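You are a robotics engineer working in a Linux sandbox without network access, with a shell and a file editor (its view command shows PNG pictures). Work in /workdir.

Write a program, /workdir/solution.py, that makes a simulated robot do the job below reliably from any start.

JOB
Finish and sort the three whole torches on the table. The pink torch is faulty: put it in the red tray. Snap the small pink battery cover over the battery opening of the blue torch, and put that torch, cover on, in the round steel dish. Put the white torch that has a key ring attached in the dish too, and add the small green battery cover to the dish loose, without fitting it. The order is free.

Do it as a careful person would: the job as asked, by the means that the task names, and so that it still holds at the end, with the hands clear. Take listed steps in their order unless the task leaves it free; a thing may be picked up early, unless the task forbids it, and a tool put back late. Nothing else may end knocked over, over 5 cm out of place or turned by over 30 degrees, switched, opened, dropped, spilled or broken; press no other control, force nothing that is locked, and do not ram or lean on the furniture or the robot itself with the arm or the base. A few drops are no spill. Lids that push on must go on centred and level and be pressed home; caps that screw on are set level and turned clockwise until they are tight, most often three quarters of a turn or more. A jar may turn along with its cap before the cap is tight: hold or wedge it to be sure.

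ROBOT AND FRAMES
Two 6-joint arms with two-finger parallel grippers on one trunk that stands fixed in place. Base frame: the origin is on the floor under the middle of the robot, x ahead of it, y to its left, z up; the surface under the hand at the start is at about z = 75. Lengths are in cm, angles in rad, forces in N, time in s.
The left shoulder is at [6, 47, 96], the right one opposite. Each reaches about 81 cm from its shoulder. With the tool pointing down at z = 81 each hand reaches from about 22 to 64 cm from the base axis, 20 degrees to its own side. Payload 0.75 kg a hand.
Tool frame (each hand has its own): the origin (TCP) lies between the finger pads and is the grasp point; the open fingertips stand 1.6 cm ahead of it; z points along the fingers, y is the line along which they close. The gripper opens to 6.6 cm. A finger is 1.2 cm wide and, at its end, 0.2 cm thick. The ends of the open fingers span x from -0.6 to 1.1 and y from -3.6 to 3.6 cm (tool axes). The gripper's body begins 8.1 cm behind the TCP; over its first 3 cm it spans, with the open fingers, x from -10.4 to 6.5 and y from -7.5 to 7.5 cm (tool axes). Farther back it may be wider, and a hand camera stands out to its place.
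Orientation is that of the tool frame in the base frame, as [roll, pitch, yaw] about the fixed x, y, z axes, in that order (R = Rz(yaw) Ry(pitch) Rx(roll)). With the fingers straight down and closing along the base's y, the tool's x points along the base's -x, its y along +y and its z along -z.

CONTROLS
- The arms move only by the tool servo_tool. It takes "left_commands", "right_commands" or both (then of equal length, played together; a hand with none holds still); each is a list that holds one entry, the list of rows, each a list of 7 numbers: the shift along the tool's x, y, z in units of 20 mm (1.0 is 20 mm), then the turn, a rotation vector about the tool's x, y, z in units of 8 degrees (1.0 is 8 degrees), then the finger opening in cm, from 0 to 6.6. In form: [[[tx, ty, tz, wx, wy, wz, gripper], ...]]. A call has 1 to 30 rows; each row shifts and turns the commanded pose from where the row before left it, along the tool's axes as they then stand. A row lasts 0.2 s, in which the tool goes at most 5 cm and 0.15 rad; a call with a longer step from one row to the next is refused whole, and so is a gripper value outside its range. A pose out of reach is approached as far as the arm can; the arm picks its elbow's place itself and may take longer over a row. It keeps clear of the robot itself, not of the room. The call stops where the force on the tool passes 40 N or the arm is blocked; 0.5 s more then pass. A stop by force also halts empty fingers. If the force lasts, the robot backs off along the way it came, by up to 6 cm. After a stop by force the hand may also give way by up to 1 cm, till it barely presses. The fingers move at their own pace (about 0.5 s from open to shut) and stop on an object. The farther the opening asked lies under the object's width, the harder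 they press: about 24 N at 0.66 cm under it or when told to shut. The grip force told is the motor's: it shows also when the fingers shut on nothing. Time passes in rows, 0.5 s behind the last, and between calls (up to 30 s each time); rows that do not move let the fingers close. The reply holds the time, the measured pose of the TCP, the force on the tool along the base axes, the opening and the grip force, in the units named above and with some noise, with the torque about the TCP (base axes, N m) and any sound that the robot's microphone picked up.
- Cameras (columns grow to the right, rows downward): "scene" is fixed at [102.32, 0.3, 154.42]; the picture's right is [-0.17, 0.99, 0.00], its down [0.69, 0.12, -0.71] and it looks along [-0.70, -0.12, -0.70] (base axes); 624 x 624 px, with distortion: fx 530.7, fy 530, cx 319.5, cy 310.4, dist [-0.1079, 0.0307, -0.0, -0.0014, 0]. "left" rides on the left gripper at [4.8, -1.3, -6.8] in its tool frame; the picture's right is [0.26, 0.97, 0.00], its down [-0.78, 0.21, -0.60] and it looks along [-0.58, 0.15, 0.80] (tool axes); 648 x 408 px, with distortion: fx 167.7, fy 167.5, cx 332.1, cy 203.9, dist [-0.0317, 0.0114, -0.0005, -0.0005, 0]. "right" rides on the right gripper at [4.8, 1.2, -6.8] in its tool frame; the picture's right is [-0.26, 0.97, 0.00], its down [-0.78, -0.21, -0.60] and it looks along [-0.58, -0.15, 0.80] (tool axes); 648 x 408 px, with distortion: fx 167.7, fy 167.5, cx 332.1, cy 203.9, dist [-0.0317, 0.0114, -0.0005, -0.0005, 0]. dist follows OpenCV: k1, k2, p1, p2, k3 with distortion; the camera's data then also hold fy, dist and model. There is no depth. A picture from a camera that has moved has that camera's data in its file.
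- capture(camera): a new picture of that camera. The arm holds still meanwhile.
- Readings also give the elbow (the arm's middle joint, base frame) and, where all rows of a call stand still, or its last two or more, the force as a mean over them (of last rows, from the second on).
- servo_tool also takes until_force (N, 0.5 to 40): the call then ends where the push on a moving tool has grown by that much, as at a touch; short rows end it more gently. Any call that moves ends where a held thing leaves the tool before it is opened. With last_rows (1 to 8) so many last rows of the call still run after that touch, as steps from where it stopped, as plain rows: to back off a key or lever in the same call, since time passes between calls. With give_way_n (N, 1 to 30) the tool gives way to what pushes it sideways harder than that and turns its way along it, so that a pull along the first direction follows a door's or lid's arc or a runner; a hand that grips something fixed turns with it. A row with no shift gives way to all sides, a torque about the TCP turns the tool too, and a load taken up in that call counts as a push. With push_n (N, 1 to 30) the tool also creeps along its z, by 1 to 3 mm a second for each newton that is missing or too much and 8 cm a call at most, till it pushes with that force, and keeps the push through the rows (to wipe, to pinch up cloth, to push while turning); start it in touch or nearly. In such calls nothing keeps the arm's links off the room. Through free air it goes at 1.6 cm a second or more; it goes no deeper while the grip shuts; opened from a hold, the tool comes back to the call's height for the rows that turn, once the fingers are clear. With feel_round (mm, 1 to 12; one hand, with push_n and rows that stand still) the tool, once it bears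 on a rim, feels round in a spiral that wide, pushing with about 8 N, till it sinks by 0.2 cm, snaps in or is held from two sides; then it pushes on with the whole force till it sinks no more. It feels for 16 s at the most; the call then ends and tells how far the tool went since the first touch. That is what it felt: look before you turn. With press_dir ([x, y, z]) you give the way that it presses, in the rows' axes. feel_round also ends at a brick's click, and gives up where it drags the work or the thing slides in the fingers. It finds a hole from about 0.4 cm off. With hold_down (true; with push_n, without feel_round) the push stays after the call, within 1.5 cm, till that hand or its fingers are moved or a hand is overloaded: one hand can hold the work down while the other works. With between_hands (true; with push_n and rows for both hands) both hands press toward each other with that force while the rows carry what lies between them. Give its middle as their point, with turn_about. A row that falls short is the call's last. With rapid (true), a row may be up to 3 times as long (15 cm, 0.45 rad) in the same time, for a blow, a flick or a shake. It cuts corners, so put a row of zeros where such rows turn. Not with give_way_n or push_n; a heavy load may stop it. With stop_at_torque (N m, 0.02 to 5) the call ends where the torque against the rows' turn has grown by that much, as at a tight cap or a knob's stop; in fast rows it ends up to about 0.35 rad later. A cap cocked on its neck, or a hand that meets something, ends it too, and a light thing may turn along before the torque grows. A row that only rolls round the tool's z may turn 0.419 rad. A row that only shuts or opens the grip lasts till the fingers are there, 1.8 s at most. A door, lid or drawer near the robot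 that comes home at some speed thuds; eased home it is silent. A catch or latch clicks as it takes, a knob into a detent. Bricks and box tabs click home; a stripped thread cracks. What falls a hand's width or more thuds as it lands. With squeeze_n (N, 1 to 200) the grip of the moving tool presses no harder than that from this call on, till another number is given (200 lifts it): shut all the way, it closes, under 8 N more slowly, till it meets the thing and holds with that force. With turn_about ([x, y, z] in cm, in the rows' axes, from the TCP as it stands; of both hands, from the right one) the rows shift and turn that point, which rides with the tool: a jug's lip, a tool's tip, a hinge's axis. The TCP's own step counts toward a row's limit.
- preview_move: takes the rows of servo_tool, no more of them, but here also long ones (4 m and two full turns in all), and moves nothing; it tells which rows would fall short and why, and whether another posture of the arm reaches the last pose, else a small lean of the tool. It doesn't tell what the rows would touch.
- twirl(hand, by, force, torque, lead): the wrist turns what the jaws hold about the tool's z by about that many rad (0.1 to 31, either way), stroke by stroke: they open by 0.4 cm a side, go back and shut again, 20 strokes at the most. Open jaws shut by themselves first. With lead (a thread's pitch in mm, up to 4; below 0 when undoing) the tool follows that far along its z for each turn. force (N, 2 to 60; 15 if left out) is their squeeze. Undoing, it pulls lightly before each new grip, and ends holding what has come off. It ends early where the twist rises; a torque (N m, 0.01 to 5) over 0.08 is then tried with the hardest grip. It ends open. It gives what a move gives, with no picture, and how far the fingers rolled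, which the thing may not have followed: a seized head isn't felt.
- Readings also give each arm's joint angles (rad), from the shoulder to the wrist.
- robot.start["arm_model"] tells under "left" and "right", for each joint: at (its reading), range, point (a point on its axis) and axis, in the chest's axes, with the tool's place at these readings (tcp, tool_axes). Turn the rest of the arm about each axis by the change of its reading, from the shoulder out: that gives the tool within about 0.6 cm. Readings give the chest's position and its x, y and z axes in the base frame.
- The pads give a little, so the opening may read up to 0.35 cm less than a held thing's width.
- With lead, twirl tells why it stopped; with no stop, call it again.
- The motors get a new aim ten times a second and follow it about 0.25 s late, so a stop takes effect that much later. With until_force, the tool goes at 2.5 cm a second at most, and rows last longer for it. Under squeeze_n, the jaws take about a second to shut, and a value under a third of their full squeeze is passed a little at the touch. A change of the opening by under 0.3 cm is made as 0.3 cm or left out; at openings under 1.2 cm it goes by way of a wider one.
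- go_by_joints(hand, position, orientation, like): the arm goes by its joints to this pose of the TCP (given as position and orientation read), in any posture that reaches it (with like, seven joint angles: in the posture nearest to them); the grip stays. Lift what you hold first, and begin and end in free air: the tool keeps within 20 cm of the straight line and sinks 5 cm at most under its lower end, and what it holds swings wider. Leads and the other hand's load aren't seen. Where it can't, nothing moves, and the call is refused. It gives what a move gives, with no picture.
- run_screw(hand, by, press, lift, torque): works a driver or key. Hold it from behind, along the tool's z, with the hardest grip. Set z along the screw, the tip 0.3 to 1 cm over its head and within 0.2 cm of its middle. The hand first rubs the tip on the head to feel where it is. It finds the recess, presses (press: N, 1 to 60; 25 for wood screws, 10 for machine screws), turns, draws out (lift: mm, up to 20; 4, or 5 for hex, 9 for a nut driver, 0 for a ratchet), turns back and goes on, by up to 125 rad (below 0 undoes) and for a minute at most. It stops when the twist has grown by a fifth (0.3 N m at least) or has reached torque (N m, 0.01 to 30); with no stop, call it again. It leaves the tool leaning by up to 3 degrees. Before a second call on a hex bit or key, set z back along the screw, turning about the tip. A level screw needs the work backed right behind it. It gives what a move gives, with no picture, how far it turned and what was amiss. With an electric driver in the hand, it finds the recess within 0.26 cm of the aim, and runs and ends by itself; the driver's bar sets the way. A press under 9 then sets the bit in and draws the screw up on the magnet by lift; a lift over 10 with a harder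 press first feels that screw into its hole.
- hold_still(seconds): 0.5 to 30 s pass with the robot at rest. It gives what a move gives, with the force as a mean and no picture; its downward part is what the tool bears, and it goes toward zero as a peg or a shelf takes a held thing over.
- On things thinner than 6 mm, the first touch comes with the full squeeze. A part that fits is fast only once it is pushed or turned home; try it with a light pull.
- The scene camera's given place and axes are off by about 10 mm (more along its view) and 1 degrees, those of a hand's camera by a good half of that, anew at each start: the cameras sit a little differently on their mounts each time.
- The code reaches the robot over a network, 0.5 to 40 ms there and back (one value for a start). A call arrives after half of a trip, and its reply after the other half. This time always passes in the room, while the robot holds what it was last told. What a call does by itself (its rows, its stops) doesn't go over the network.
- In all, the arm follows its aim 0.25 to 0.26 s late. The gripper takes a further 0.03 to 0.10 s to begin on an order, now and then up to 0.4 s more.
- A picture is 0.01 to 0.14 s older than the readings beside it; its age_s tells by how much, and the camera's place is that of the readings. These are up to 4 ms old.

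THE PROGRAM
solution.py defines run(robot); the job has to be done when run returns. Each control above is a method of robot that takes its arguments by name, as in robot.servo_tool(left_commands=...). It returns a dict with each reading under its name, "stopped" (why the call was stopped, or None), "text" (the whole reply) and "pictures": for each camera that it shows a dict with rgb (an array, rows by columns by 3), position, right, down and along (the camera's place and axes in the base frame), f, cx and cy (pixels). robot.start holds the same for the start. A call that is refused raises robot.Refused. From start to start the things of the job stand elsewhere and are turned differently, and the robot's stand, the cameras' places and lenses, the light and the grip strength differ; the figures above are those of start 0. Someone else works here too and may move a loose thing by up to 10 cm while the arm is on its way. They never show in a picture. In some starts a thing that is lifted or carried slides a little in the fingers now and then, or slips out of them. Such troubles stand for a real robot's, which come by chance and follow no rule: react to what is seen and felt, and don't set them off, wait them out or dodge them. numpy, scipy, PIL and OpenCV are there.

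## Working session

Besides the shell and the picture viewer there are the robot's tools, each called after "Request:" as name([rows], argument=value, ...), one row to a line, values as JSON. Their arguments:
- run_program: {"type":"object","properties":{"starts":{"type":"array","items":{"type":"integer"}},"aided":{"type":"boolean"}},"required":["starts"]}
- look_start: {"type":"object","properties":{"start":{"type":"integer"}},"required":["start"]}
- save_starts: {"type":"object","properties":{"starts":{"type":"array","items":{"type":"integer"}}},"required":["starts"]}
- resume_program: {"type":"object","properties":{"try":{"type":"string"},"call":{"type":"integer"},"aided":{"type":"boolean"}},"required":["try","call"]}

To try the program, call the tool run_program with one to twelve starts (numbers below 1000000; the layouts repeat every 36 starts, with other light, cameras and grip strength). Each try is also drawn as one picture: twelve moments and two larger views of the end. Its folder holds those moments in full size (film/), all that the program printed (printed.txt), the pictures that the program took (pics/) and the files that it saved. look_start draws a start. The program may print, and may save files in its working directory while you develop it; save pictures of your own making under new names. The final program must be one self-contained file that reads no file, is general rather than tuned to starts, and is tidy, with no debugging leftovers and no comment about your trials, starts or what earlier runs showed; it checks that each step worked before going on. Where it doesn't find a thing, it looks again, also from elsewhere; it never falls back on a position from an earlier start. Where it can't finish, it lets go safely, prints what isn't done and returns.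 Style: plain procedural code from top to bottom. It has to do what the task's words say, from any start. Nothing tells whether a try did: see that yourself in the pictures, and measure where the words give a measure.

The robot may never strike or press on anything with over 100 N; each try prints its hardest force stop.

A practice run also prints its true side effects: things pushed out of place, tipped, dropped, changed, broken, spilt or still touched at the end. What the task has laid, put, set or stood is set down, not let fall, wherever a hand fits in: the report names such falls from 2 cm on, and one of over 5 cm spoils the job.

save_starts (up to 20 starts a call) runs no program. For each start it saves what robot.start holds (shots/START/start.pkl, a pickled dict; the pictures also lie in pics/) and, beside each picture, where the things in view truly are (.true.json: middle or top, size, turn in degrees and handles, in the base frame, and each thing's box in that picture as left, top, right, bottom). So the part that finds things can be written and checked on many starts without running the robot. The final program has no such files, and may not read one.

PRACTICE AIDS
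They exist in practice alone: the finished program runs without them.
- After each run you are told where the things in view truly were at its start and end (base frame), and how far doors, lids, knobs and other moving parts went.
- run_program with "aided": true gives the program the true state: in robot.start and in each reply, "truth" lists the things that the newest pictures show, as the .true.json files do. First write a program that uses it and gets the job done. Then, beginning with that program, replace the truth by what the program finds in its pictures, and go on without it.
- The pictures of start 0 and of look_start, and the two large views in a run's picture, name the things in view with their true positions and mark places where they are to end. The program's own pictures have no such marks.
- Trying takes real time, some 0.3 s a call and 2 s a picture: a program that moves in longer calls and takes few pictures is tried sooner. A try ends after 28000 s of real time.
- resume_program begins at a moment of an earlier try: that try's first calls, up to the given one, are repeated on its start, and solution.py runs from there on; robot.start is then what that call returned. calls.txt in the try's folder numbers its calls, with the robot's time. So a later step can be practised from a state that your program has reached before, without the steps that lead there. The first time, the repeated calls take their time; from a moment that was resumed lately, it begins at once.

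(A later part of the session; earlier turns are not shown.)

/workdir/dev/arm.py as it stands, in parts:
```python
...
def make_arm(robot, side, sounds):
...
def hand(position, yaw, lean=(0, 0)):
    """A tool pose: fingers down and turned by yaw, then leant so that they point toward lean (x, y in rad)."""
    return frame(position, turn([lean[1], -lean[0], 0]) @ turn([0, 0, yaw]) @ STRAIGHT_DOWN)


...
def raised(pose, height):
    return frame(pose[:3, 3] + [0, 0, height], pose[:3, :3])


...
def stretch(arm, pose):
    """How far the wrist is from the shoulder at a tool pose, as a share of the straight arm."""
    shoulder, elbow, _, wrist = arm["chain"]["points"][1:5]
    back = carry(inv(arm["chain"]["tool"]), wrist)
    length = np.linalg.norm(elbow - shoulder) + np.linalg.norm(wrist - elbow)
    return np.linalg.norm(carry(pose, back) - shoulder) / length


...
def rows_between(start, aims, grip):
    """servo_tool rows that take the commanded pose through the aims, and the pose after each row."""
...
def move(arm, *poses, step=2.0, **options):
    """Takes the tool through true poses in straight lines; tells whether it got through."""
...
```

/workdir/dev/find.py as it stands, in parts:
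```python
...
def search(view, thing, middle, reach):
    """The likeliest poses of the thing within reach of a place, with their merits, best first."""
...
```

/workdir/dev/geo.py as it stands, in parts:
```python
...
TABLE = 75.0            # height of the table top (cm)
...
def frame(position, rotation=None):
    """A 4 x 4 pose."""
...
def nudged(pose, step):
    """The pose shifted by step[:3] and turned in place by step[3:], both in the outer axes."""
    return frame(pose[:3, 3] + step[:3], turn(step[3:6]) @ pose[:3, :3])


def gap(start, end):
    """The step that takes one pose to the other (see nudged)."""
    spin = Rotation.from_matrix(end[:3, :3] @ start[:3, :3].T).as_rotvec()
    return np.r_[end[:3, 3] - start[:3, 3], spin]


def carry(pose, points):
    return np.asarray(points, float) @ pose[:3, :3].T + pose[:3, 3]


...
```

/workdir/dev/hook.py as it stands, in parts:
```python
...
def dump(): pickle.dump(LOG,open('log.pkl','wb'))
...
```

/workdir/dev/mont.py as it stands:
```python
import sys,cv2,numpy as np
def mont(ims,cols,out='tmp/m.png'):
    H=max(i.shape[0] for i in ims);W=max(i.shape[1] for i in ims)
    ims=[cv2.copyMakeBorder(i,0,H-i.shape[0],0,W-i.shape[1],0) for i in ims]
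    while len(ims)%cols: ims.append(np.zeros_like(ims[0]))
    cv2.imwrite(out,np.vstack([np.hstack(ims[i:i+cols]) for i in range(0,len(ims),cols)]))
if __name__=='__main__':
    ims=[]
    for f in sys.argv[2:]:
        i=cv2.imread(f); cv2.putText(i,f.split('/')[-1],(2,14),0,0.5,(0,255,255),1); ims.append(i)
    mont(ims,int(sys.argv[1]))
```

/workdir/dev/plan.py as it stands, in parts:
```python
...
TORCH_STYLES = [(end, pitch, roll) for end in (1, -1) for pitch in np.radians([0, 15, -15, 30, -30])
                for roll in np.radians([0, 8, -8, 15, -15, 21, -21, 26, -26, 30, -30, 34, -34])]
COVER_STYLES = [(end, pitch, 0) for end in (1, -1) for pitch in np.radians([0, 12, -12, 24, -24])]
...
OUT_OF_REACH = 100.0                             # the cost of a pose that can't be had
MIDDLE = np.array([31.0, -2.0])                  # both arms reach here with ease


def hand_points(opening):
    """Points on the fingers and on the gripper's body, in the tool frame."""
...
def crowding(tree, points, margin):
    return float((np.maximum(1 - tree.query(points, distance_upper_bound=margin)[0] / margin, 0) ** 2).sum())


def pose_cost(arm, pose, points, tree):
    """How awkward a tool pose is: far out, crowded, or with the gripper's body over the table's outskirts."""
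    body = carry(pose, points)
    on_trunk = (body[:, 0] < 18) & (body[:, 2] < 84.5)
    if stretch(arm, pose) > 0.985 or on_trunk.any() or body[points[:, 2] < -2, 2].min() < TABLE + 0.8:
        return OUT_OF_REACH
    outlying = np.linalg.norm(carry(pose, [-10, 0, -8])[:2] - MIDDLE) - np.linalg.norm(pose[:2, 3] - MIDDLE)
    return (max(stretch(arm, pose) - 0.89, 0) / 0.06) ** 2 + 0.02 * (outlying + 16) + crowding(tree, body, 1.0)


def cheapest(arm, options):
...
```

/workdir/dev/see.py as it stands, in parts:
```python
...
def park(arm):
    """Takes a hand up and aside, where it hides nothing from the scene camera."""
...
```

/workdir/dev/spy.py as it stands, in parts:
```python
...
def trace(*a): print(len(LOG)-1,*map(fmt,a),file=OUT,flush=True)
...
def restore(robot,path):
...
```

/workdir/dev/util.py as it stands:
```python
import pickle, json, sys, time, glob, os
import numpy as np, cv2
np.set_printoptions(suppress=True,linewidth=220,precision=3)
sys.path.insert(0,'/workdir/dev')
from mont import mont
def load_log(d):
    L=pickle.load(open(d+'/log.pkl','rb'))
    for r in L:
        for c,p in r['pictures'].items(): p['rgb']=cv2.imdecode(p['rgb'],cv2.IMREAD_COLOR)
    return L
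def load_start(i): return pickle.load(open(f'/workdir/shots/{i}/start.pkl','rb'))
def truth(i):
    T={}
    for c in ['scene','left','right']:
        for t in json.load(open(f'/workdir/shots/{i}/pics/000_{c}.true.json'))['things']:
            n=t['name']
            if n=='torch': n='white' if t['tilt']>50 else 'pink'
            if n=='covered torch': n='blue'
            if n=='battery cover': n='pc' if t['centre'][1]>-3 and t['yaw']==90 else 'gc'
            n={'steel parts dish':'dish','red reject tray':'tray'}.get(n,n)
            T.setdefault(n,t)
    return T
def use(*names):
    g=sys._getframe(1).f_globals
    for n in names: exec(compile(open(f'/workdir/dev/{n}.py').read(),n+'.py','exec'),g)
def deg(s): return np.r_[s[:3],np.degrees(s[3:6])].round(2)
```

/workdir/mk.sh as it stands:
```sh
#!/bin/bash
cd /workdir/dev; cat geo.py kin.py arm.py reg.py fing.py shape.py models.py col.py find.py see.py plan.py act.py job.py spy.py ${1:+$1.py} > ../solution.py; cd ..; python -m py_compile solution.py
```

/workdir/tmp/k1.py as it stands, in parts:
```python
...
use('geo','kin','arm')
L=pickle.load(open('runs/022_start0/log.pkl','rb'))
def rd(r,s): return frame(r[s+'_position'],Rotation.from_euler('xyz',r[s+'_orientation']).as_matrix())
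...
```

View /workdir/tmp/m.png

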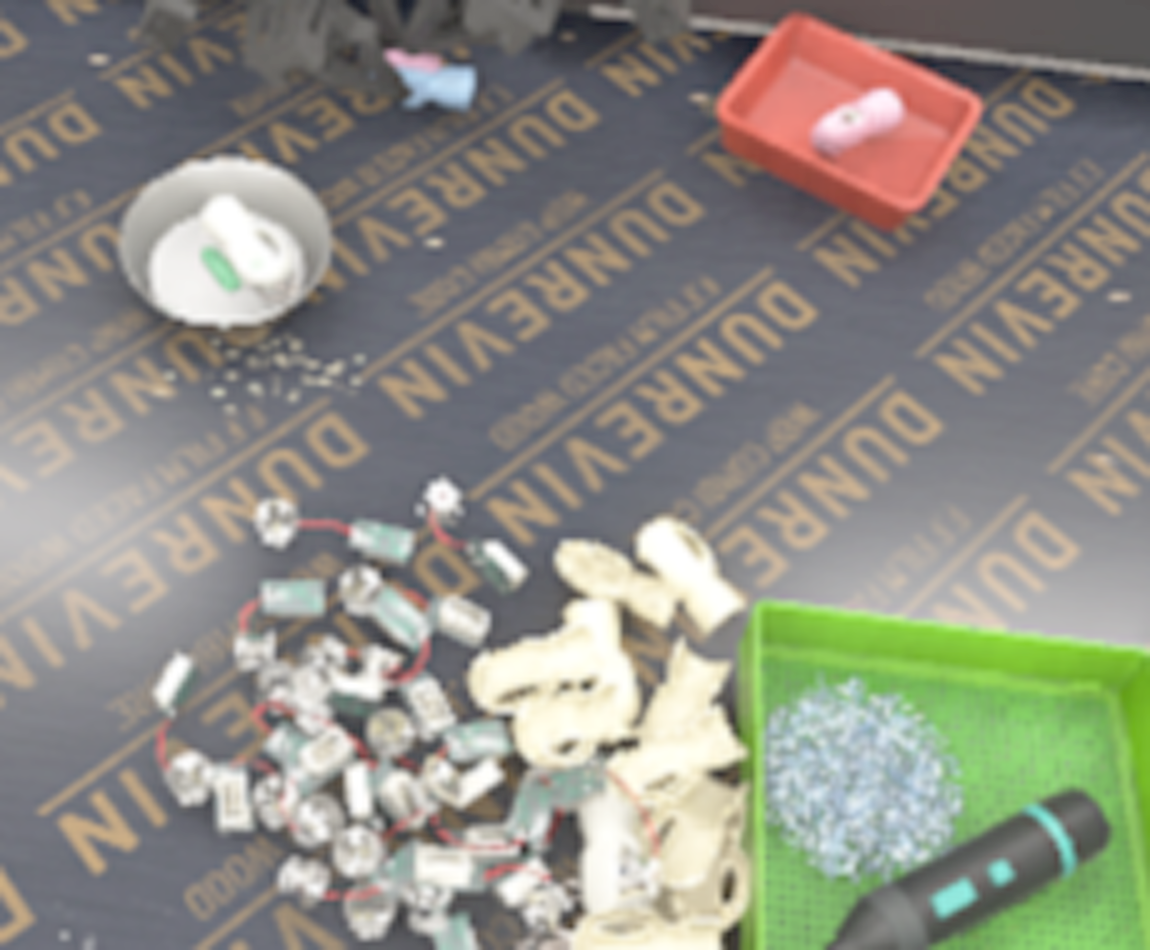

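```bash
cd /workdir; python - <<'EOF'
import cv2,glob
f=sorted(glob.glob('runs/027_start0/film/*'))
i=cv2.imread(f[8]); cv2.imwrite('tmp/m.png',cv2.resize(i[80:230,260:460],None,fx=5,fy=5,interpolation=cv2.INTER_CUBIC).astype('float32').__mul__(2.2).clip(0,255).astype('uint8'))
EOF
cat > dev/x3.py <<'EOF'
FRESH=1
def _run(robot):
    world=restore(robot,'024_start0/s171'); placer,holder=world['arms']
    torch=holder["load"]["thing"]["pose"]
    def prev(tag,aims):
        rows,_=rows_between(placer['aim'],aims,0); r=robot.robot.preview_move(left_commands=[rows]); trace(tag,len(rows),r['text'][:260].replace('\n',' | '))
    a=placer['aim']
    prev('down',[raised(a,-k) for k in range(1,7)])
    prev('tail',[frame([0,-k,0])@a for k in range(1,7)])
    prev('x+',[frame([k,0,0])@a for k in range(1,7)])
    prev('x-',[frame([-k,0,0])@a for k in range(1,7)])
    prev('up',[raised(a,k) for k in range(1,7)])
    for d in (-10,10,20):
        b=nudged(a,np.r_[0,0,0,np.radians(-d),0,0]); prev(('lean more',d),[b]+[raised(b,-k) for k in range(1,7)])
EOF
./mk.sh x3
```

```text
(no output)
```

View /workdir/tmp/m.png

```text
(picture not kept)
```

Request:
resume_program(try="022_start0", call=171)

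```text
start 0: the program ran to its end; ended at 336 s after 8 calls; force stops 0; side effects: blue torch is still touched; blue torch/cap is still touched; picture: runs/028_start0/film.png
truly, at the start (base frame, cm): torch middle [47.0, 13.6, 76.5], turned 27.0 degrees; red reject tray middle [25.6, 23.2, 76.7], turned 152.0 degrees; covered torch middle [24.8, 6.5, 76.5], turned -31.0 degrees; steel parts dish middle [41.7, -13.1, 76.7], turned -73.0 degrees; battery cover middle [21.7, -24.2, 75.2], turned 134.0 degrees; torch middle [64.9, -22.9, 76.2], turned -69.0 degrees; battery cover middle [35.0, 10.0, 75.2], turned 90.0 degrees; index card middle [51.0, -57.0, 75.1], turned 90.0 degrees; microfibre cloth middle [29.8, -66.3, 75.3], its own corners [[40.6, -76.5, 75.3], [40.1, -56.1, 75.3], [19.5, -56.5, 75.3], [20.0, -76.9, 75.4]], 100% lying open; hair tie middle [66.7, -36.2, 81.1], turned 90.0 degrees; mating upper half middle [57.0, 13.8, 75.7], turned 41.0 degrees; tuck box lid middle [67.0, -37.0, 80.4], turned to -0.0 degrees (shut 0.0, open 150.0); sponge middle [64.5, -56.0, 76.6]; lower shell middle [58.5, 9.9, 75.7], turned 71.0 degrees; light module middle [58.4, 3.9, 75.7], turned -131.0 degrees; tuck box middle [66.7, -37.0, 77.7], turned 90.0 degrees
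truly, at the end (base frame, cm): torch middle [25.6, 23.6, 76.9], turned 132.0 degrees; red reject tray middle [25.6, 23.2, 76.7], turned 152.0 degrees; covered torch middle [26.0, -3.5, 76.5], turned 90.0 degrees; steel parts dish middle [41.8, -13.1, 76.7], turned -74.0 degrees; battery cover middle [41.9, -13.4, 75.6], turned 42.0 degrees; torch middle [40.9, -11.8, 76.8], turned -136.0 degrees; battery cover middle [25.9, -4.2, 78.7], turned 92.0 degrees; torch button middle [39.7, -11.5, 77.0], slid to -0.0 (shut 0.0, open 0.1); light module middle [58.1, -2.0, 75.5], turned -96.0 degrees; light module middle [58.4, 3.9, 75.7], turned -131.0 degrees; lower shell middle [58.5, 9.9, 75.7], turned 71.0 degrees; mating upper half middle [57.0, 13.8, 75.7], turned 41.0 degrees; light module middle [62.0, -5.9, 75.5], turned -80.0 degrees; light module middle [62.3, -0.5, 75.7], turned 59.0 degrees; light module middle [61.6, 2.3, 75.7], turned -106.0 degrees; mating upper half middle [63.0, 9.3, 75.7], turned -166.0 degrees
truly, parts that move: tuck box lid turns from 0 (shut) to 150 (open) degrees: -0 at the start, -0 to -0 on the way, -0 at the end; torch button slides from 0 (shut) to 1 (open) mm: -0 at the start, -0 to -0 on the way, -0 at the end
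```

```bash
cd /workdir; d=$(ls -d runs/* | tail -1); cat $d/trace.txt
```

```text
0 down 6 left hand would fall short: row 2, 3, 4, 5, 6 (row 2: the arm would meet the robot's body; short by 0.4 cm and 0.0 rad; no clear posture reaches the last pose from here; it does with the tool turned by [-0.175, 0.157, -0.122] rad about the base axes)
0 tail 6 every row is in reach
0 x+ 6 every row is in reach
0 x- 6 left hand would fall short: row 5, 6 (row 5: the arm would meet the robot's body; short by 0.6 cm and 0.0 rad; no clear posture reaches the last pose from here; it does with the tool turned by [-0.349, 0.314, -0.227] rad about the base axes)
0 up 6 every row is in reach
0 lean more -10 8 left hand would fall short: row 5, 6, 7, 8 (row 5: the arm would meet the robot's body; short by 0.7 cm and 0.0 rad; no clear posture reaches the last pose from here; it does with the tool turned by [-0.175, 0.175, -0.087] rad about the base axes)
0 lean more 10 8 left hand would fall short: row 3, 4, 5, 6, 7, 8 (row 3: the arm would meet the robot's body; short by 0.4 cm and 0.0 rad; no clear posture reaches the last pose from here; it does with the tool turned by [-0.175, 0.14, -0.14] rad about the base axes)
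0 lean more 20 9 left hand would fall short: row 3, 4, 5, 6, 7, 8, 9 (row 3: the arm would meet the robot's body; short by 0.0 cm and 0.052 rad; no clear posture reaches the last pose from here; it does with the tool turned by [-0.175, 0.105, -0.157] rad about the base axes)
0 real time 1
```

```bash
cd /workdir; cat > dev/x4.py <<'EOF'
FRESH=1
def _run(robot):
    sounds=[]; out=[]
    for side,sg in(('left',1),('right',-1)):
        arm=make_arm(robot,side,sounds)
        move(arm,hand([34,14*sg,92],0))
        for yaw in (0,45,90,135,180,-90):
          for lean in ((0,0),(-0.35,0),(0,-0.5*sg)):
            if side=='right' and (lean!=(0,0) or yaw not in(0,90)): continue
            goal=hand([34,6*sg,76.5],np.radians(yaw),lean)
            if not move(arm,raised(goal,14)): trace('no',yaw); continue
            start=arm['aim']; rows=[]
            for p in [goal]+[frame([-k*0.6,0,0])@goal for k in range(1,30)]:
                w=gap(start,p); st=start[:3,:3].T@w.reshape(2,3).T; rows.append([*map(float,st[:,0]/2),*map(float,st[:,1]/np.radians(8)),3.0]); start=p
            t=robot.robot.preview_move(**{side+'_commands':[rows]})['text']
            import re; m=re.search(r'\(row (\d+): ([^;]*); short by ([\d.]+)',t)
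            if m:
                x=34-(int(m[1])-1)*0.6+float(m[3]); p=frame([x-34,0,0])@goal; out.append((side,p,m[2])); trace(side,yaw,lean,round(x,1),m[2])
            else: trace(side,yaw,lean,t[:80])
        park(arm)
    pickle.dump(out,open('guard.pkl','wb'))
EOF
./mk.sh x4
```

```text
(no output)
```

Request:
run_program(starts=[0], aided=true)

```text
start 0: the program ran to its end; ended at 104 s after 43 calls; force stops 0; side effects: none; picture: runs/029_start0/film.png
truly, at the start (base frame, cm): torch middle [47.0, 13.6, 76.5], turned 27.0 degrees; red reject tray middle [25.6, 23.2, 76.7], turned 152.0 degrees; covered torch middle [24.8, 6.5, 76.5], turned -31.0 degrees; steel parts dish middle [41.7, -13.1, 76.7], turned -73.0 degrees; battery cover middle [21.7, -24.2, 75.2], turned 134.0 degrees; torch middle [64.9, -22.9, 76.2], turned -69.0 degrees; battery cover middle [35.0, 10.0, 75.2], turned 90.0 degrees; index card middle [51.0, -57.0, 75.1], turned 90.0 degrees; microfibre cloth middle [29.8, -66.3, 75.3], its own corners [[40.6, -76.5, 75.3], [40.1, -56.1, 75.3], [19.5, -56.5, 75.3], [20.0, -76.9, 75.4]], 100% lying open; hair tie middle [66.7, -36.2, 81.1], turned 90.0 degrees; mating upper half middle [57.0, 13.8, 75.7], turned 41.0 degrees; tuck box lid middle [67.0, -37.0, 80.4], turned to -0.0 degrees (shut 0.0, open 150.0); sponge middle [64.5, -56.0, 76.6]; lower shell middle [58.5, 9.9, 75.7], turned 71.0 degrees; light module middle [58.4, 3.9, 75.7], turned -131.0 degrees; tuck box middle [66.7, -37.0, 77.7], turned 90.0 degrees
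truly, at the end (base frame, cm): torch middle [47.0, 13.6, 76.5], turned 27.0 degrees; red reject tray middle [25.6, 23.2, 76.7], turned 152.0 degrees; covered torch middle [24.8, 6.5, 76.5], turned -31.0 degrees; steel parts dish middle [41.7, -13.1, 76.7], turned -73.0 degrees; battery cover middle [21.7, -24.2, 75.2], turned 134.0 degrees; torch middle [64.9, -22.9, 76.2], turned -69.0 degrees; press ram middle [59.0, 47.0, 91.0], slid to -0.0 (shut 0.0, open 5.2); battery cover middle [35.0, 10.0, 75.2], turned 90.0 degrees; microfibre cloth middle [29.8, -66.3, 75.3], its own corners [[40.6, -76.5, 75.3], [40.1, -56.1, 75.3], [19.5, -56.5, 75.3], [20.0, -76.9, 75.4]], 100% lying open; index card middle [51.0, -57.0, 75.1], turned 90.0 degrees; screw jar middle [46.0, 66.0, 78.0], turned 90.0 degrees; hair tie middle [66.7, -36.2, 81.1], turned 90.0 degrees; tuck box lid middle [67.0, -37.0, 80.4], turned to -0.0 degrees (shut 0.0, open 150.0); mating upper half middle [57.0, 13.8, 75.7], turned 41.0 degrees
truly, parts that move: tuck box lid turns from 0 (shut) to 150 (open) degrees: -0 at the start, -0 to -0 on the way, -0 at the end; press ram slides from 0 (shut) to 52 (open) mm: -0 at the start, -0 to -0 on the way, -0 at the end
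```

```bash
cd /workdir; d=$(ls -d runs/* | tail -1); cat $d/trace.txt; python - $d <<'EOF'
import sys; sys.path.insert(0,'/workdir/dev')
from util import *
use('geo','kin','arm','reg','fing','shape','models','plan')
P=hand_points(3.0)
for s,p,w in pickle.load(open(sys.argv[1]+'/guard.pkl','rb')):
    b=carry(p,P); d=np.hypot(np.maximum(b[:,0]-17.5,0),np.maximum(b[:,2]-83.3,0)); k=d.argmin(); print(s,round(p[0,3],1),d.min().round(2),P[k],b[k])
EOF
```

```text
2 left 0 0 0 20.4 the arm would meet the robot's body
3 left 0 -0.35 0 18.7 the arm would meet the robot's body
4 left 0 0 -0.5 20.4 the arm would meet the robot's body
5 left 45 0 0 23.5 the arm would meet the robot's body
6 left 45 -0.35 0 21.7 the arm would meet the robot's body
7 left 45 0 -0.5 23.8 the arm would meet the robot's body
8 left 90 0 0 23.5 the arm would meet the robot's body
9 left 90 -0.35 0 21.8 the arm would meet the robot's body
10 left 90 0 -0.5 25.2 the arm would meet the robot's body
12 left 135 0 0 23.5 the arm would meet the robot's body
12 no 135
12 no 135
13 left 180 0 0 20.4 the arm would meet the robot's body
14 left 180 -0.35 0 18.4 the arm would meet the robot's body
15 left 180 0 -0.5 20.5 the arm would meet the robot's body
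16 left -90 0 0 23.6 the arm would meet the robot's body
17 left -90 -0.35 0 21.8 the arm would meet the robot's body
18 left -90 0 -0.5 25.1 the arm would meet the robot's body
22 right 0 0 0 20.3 the arm would meet the robot's body
23 right 90 0 0 23.4 the arm would meet the robot's body
25 real time 49
left 20.4 0.97 [ 1.928 -1.5   -6.8  ] [18.472  4.5   83.3  ]
left 18.7 0.18 [ 0.5 -1.5  1.6] [17.682  4.5   75.168]
left 20.4 0.0 [ 3.683  1.5   -8.1  ] [16.717 11.2   82.889]
left 23.5 1.3 [ 2.5  6.  -8.1] [17.49   8.475 84.6  ]
left 21.7 1.78 [ 1.52  4.4  -4.4 ] [19.276  8.036 82.069]
left 23.8 0.0 [ 2.5  7.5 -8.1] [16.729 12.986 81.913]
left 23.5 1.3 [-4.   6.  -8.1] [17.5 10.  84.6]
left 21.8 1.68 [-2.5  4.4 -4.4] [19.176  8.5   82.142]
left 25.2 0.2 [-2.   7.5 -8.1] [17.7   11.639 82.65 ]
left 23.5 1.05 [-2.5  4.5 -5. ] [18.55   4.586 81.5  ]
left 20.4 0.4 [-2.5 -1.5 -4.4] [17.9  7.5 80.9]
left 18.4 0.0 [-0.5 -1.5  1.6] [17.382  7.5   75.168]
left 20.5 0.0 [-4.  -7.5 -8.1] [16.5   16.465 80.013]
left 23.6 1.3 [-4.  -7.5 -8.1] [16.1  2.  84.6]
left 21.8 1.68 [-2.5 -4.4 -4.4] [19.176  3.5   82.142]
left 25.1 0.1 [ 2.5 -7.5 -8.1] [17.6   12.077 82.41 ]
right 20.3 0.87 [ 1.928 -1.5   -6.8  ] [18.372 -7.5   83.3  ]
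right 23.4 1.3 [-4.   6.  -8.1] [17.4 -2.  84.6]
```

```bash
cd /workdir; cat tmp/p1.py; python - <<'EOF'
import re
p='dev/plan.py'; s=open(p).read()
s=s.replace('''    body = carry(pose, points)
    on_trunk = (body[:, 0] < 18) & (body[:, 2] < 84.5)
    if stretch(arm, pose) > 0.985 or on_trunk.any() or body[points[:, 2] < -2, 2].min() < TABLE + 0.8:
        return OUT_OF_REACH
    outlying = np.linalg.norm(carry(pose, [-10, 0, -8])[:2] - MIDDLE) - np.linalg.norm(pose[:2, 3] - MIDDLE)
    return (max(stretch(arm, pose) - 0.89, 0) / 0.06) ** 2 + 0.02 * (outlying + 16) + crowding(tree, body, 1.0)
''','''    body = carry(pose, points)
    off_trunk = np.linalg.norm(np.maximum(body[:, ::2] - TRUNK_EDGE, 0), axis=1).min()
    if stretch(arm, pose) > 0.985 or off_trunk < 0.8 or body[points[:, 2] < -2, 2].min() < TABLE + 0.8:
        return OUT_OF_REACH
    outlying = np.linalg.norm(carry(pose, [-10, 0, -8])[:2] - MIDDLE) - np.linalg.norm(pose[:2, 3] - MIDDLE)
    return ((max(stretch(arm, pose) - 0.89, 0) / 0.06) ** 2 + max(3 - off_trunk, 0) ** 2
            + 0.02 * (outlying + 16) + crowding(tree, body, 1.0))
''')
s=s.replace('''MIDDLE = np.array([31.0, -2.0])                  # both arms reach here with ease
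''','''MIDDLE = np.array([32.0, -2.0])                  # both arms reach here with ease
TRUNK_EDGE = np.array([17.5, 83.3])              # x and z of the upper front edge of the robot's trunk
''')
s=s.replace("15, -15, 21, -21, 26, -26, 30, -30, 34, -34])]","15, -15, 21, -21, 26, -26, 30, -30, 34, -34, 38, -38, 42, -42])]")
open(p,'w').write(s)
EOF
python tmp/p1.py 2>&1 | tail -40
```

```text
import sys; sys.path.insert(0,'dev')
from util import *
use('geo','kin','arm','reg','fing','shape','models','col','find','see','plan','act','job')
N={'pink torch':'pink','blue torch':'blue','white torch':'white','pink cover':'pc','green cover':'gc','dish':'dish','tray':'tray'}
for i in range(36):
    class R: start=load_start(i)
    w={'arms':[make_arm(R,s,[]) for s in('left','right')],'things':make_things()}; T=truth(i); o=''; t0=time.time()
    for n,th in w['things'].items():
        t=T[N[n]]; th['pose']=on_table(*t['centre'][:2],np.radians(t['yaw']))@th['rests'][1 if n=='white torch' else 0]
    for n,st,arms in(('pink torch',TORCH_STYLES,(0,1)),('green cover',COVER_STYLES,(1,)),('white torch',TORCH_STYLES,(1,)),('blue torch',FROM_TAIL,(1,)),('blue torch',TORCH_STYLES,(0,1)),('pink cover',FROM_SQUARE_END,(0,))):
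        th=w['things'][n]; o+=' | '+N[n]
        for a in arms:
            c,g=best_grip(w['arms'][a],th,th['pose'],st,obstacles(w,th)); o+=' -' if g is None else ' %.1f'%c+('(%d,%.0f,%.0f)'%(g['style'][0],*np.degrees(g['style'][1:])) if len(st)>1 else '')
    print(i,o,'%.1f'%(time.time()-t0))
0  | pink 0.1(1,0,0) - | gc 2.5(1,24,0) | white 1.8(1,0,21) | blue - | blue 0.4(-1,-15,0) 0.7(-1,-15,0) | pc 0.6 0.6
1  | pink 1.3(-1,-30,0) 0.5(-1,15,0) | gc 0.3(-1,0,0) | white 0.9(1,0,15) | blue 1.5 | blue 9.6(1,-15,42) 0.3(1,0,0) | pc 0.5 0.6
2  | pink 0.5(-1,0,8) 1.0(1,-15,0) | gc 0.2(1,0,0) | white 1.8(1,0,21) | blue - | blue 0.5(1,0,0) 0.5(1,0,0) | pc 0.6 0.6
3  | pink 0.4(1,15,0) - | gc 0.4(-1,0,0) | white 3.0(1,0,26) | blue - | blue 0.3(1,0,0) 0.4(1,0,0) | pc 0.5 0.6
4  | pink 0.1(-1,0,0) - | gc 2.7(-1,0,0) | white 1.8(1,0,21) | blue - | blue 2.3(1,15,21) 0.3(1,0,0) | pc 0.6 0.6
5  | pink 2.2(-1,-30,15) 0.3(-1,-15,0) | gc 0.3(-1,-12,0) | white 0.3(1,0,8) | blue - | blue 0.8(1,15,-8) 0.6(1,0,-8) | pc 0.6 0.6
6  | pink 0.6(1,15,0) 0.5(1,0,8) | gc 0.2(1,0,0) | white 0.9(1,0,15) | blue - | blue 0.5(-1,0,-8) 0.5(-1,-15,0) | pc 0.5 0.6
7  | pink 0.6(-1,15,0) 0.6(-1,-15,0) | gc 0.2(1,0,0) | white 0.3(1,0,8) | blue - | blue - 0.5(-1,-15,0) | pc 0.6 0.6
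8  | pink 0.3(1,0,0) 2.2(-1,30,-15) | gc 0.3(-1,0,0) | white 0.3(1,0,8) | blue - | blue 0.6(-1,-15,0) 0.6(-1,-15,0) | pc 0.6 0.6
9  | pink 0.1(1,0,0) 1.9(-1,30,0) | gc 0.2(1,12,0) | white 1.2(1,0,15) | blue 0.6 | blue - 0.1(-1,0,0) | pc 0.6 0.6
10  | pink 0.1(-1,0,0) - | gc 0.4(1,12,0) | white 1.8(1,0,21) | blue - | blue 0.3(-1,0,0) 1.3(-1,-15,8) | pc 15.2 0.6
11  | pink 0.6(-1,15,8) 1.4(-1,-30,8) | gc 0.1(1,0,0) | white 3.0(1,0,26) | blue - | blue 0.8(1,15,8) 0.2(1,0,0) | pc 0.5 0.6
12  | pink 0.7(1,-15,0) - | gc 0.4(-1,-12,0) | white 3.0(1,0,26) | blue 1.8 | blue 1.2(1,-30,0) 0.5(-1,0,0) | pc 0.5 0.6
13  | pink 1.3(-1,0,15) 0.6(1,-15,0) | gc 0.6(-1,-12,0) | white 0.9(1,0,15) | blue - | blue 3.1(-1,30,-21) 0.4(1,0,0) | pc 0.5 0.6
14  | pink 1.3(1,30,-8) 1.0(1,0,15) | gc 0.8(-1,24,0) | white 1.2(1,0,15) | blue - | blue 4.5(-1,-15,-34) 0.3(-1,0,0) | pc 0.6 0.6
15  | pink 0.6(1,-15,0) 0.8(-1,15,-8) | gc 2.7(-1,0,0) | white 0.9(1,0,15) | blue 0.4 | blue 0.3(1,0,0) 0.5(1,15,0) | pc 3.5 0.6
16  | pink 0.4(1,0,0) - | gc 0.2(-1,0,0) | white 1.8(1,0,21) | blue - | blue 0.6(1,15,0) 0.3(1,0,0) | pc 0.6 0.6
17  | pink 1.5(-1,-30,-8) 1.9(-1,15,-21) | gc 0.2(-1,0,0) | white 3.0(1,0,26) | blue 1.6 | blue 3.6(-1,-30,26) 0.2(-1,0,0) | pc 0.5 0.6
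18  | pink 0.9(-1,-15,8) 0.8(-1,-15,-8) | gc 0.3(1,0,0) | white 0.3(1,0,8) | blue 0.5 | blue 3.8(1,-15,26) 0.5(-1,15,0) | pc 0.6 0.6
19  | pink 0.4(1,0,0) - | gc 0.2(-1,0,0) | white 5.2(1,0,38) | blue - | blue 0.5(1,0,0) 0.5(1,0,0) | pc 0.8 0.6
20  | pink 0.4(-1,0,0) 4.0(1,-30,26) | gc 2.6(1,24,0) | white 1.8(1,0,21) | blue - | blue 0.2(-1,0,0) 1.1(1,-15,-8) | pc 0.9 0.6
21  | pink 0.4(-1,0,8) 1.4(1,-30,0) | gc 2.2(1,-24,0) | white 1.8(1,0,21) | blue - | blue 0.5(-1,0,0) 0.5(-1,0,0) | pc 0.6 0.6
22  | pink 2.6(1,15,-21) 0.4(1,15,0) | gc 0.3(1,0,0) | white 0.9(1,0,15) | blue - | blue 0.8(-1,-15,8) 0.3(-1,0,0) | pc 1.3 0.6
23  | pink 1.2(-1,30,0) 1.8(1,0,21) | gc 0.1(-1,0,0) | white 1.3(1,0,15) | blue - | blue 0.4(-1,0,0) 0.4(-1,0,0) | pc 0.6 0.6
24  | pink 1.2(-1,30,0) 0.7(1,-15,8) | gc 0.5(1,12,0) | white 0.7(1,0,8) | blue - | blue 0.3(-1,0,0) 2.6(1,-30,-15) | pc 1.7 0.6
25  | pink 0.7(-1,15,8) 1.1(-1,-30,0) | gc 0.4(1,0,0) | white 0.3(1,0,8) | blue - | blue 1.7(1,-15,15) 0.4(-1,0,0) | pc 0.6 0.6
26  | pink 1.4(1,-30,-8) 3.5(-1,30,-26) | gc 0.3(1,0,0) | white 3.0(1,0,26) | blue - | blue 0.4(-1,0,0) 0.4(-1,0,0) | pc 0.5 0.6
27  | pink - 1.2(-1,15,-15) | gc 0.4(-1,0,0) | white 3.0(1,0,26) | blue - | blue 1.0(1,0,15) 0.3(1,0,0) | pc 0.5 0.6
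28  | pink 0.2(-1,0,0) 2.7(-1,-30,15) | gc 0.3(1,0,0) | white 1.2(1,0,15) | blue - | blue 1.2(1,15,15) 0.2(1,0,0) | pc 0.6 0.6
29  | pink 0.6(-1,-15,0) 1.3(-1,0,-15) | gc 0.4(-1,0,0) | white 0.3(1,0,8) | blue 0.3 | blue - 0.5(1,15,0) | pc 0.6 0.6
30  | pink 1.1(-1,15,15) 1.3(-1,-30,0) | gc 0.3(1,0,0) | white 1.8(1,0,21) | blue - | blue 3.2(1,15,-21) 3.2(1,15,-21) | pc 0.6 0.5
31  | pink 1.0(1,15,8) 0.4(1,0,0) | gc 0.3(-1,-12,0) | white 0.3(1,0,8) | blue - | blue 7.6(-1,-15,-26) 5.9(-1,-15,-15) | pc 0.6 0.6
32  | pink 0.5(1,0,-8) 1.1(1,30,0) | gc 0.1(1,0,0) | white 0.9(1,0,15) | blue 3.9 | blue 3.3(1,30,0) 0.3(1,0,-8) | pc 13.3 0.6
33  | pink 2.5(1,-15,-21) 0.6(-1,15,0) | gc 0.4(1,0,0) | white 0.3(1,0,8) | blue - | blue 0.6(-1,0,8) 0.6(-1,0,8) | pc 0.6 0.6
34  | pink 1.7(-1,30,8) 1.4(1,-30,8) | gc 0.3(-1,0,0) | white 3.0(1,0,26) | blue - | blue 0.6(-1,0,-8) 0.3(-1,0,0) | pc 0.5 0.6
35  | pink 0.5(-1,-15,8) 0.7(-1,-15,-8) | gc 0.2(-1,0,0) | white 1.8(1,0,21) | blue - | blue 0.5(-1,0,0) 0.5(-1,0,0) | pc 0.6 0.6
```

```bash
cd /workdir; ls runs/022_start0/pics | grep png | sed -n 20,45p | tr '\n' ' '; python - <<'EOF'
import sys; sys.path.insert(0,'/workdir/dev')
from util import *
L=load_log('runs/022_start0'); ims=[]
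for i in (73,76,79,86,88,92,93):
    for c,p in L[i]['pictures'].items():
        im=p['rgb'][...,::-1]
        im=im[200:480,120:400] if c=='scene' else im[60:340,192:472]
        im=cv2.resize(im,(500,500),interpolation=cv2.INTER_CUBIC).copy(); cv2.putText(im,str(i),(2,14),0,0.5,(0,255,255),1); ims.append(im)
for i in (85,):
    for c,p in L[i]['pictures'].items():
        im=cv2.resize(p['rgb'][150:350,150:350,::-1],(500,500),interpolation=cv2.INTER_CUBIC); ims.append(im)
mont(ims,3)
EOF
```

```text
055_left.png 063_right.png 066_right.png 069_right.png 073_right.png 082_scene.png 083_right.png 085_right.png 091_right.png 095_right.png 098_right.png 105_scene.png 106_right.png 108_right.png 117_left.png 121_left.png 124_left.png 131_left.png 133_left.png 143_right.png 146_right.png 149_right.png 154_right.png 157_right.png 160_right.png 163_left.png 
```

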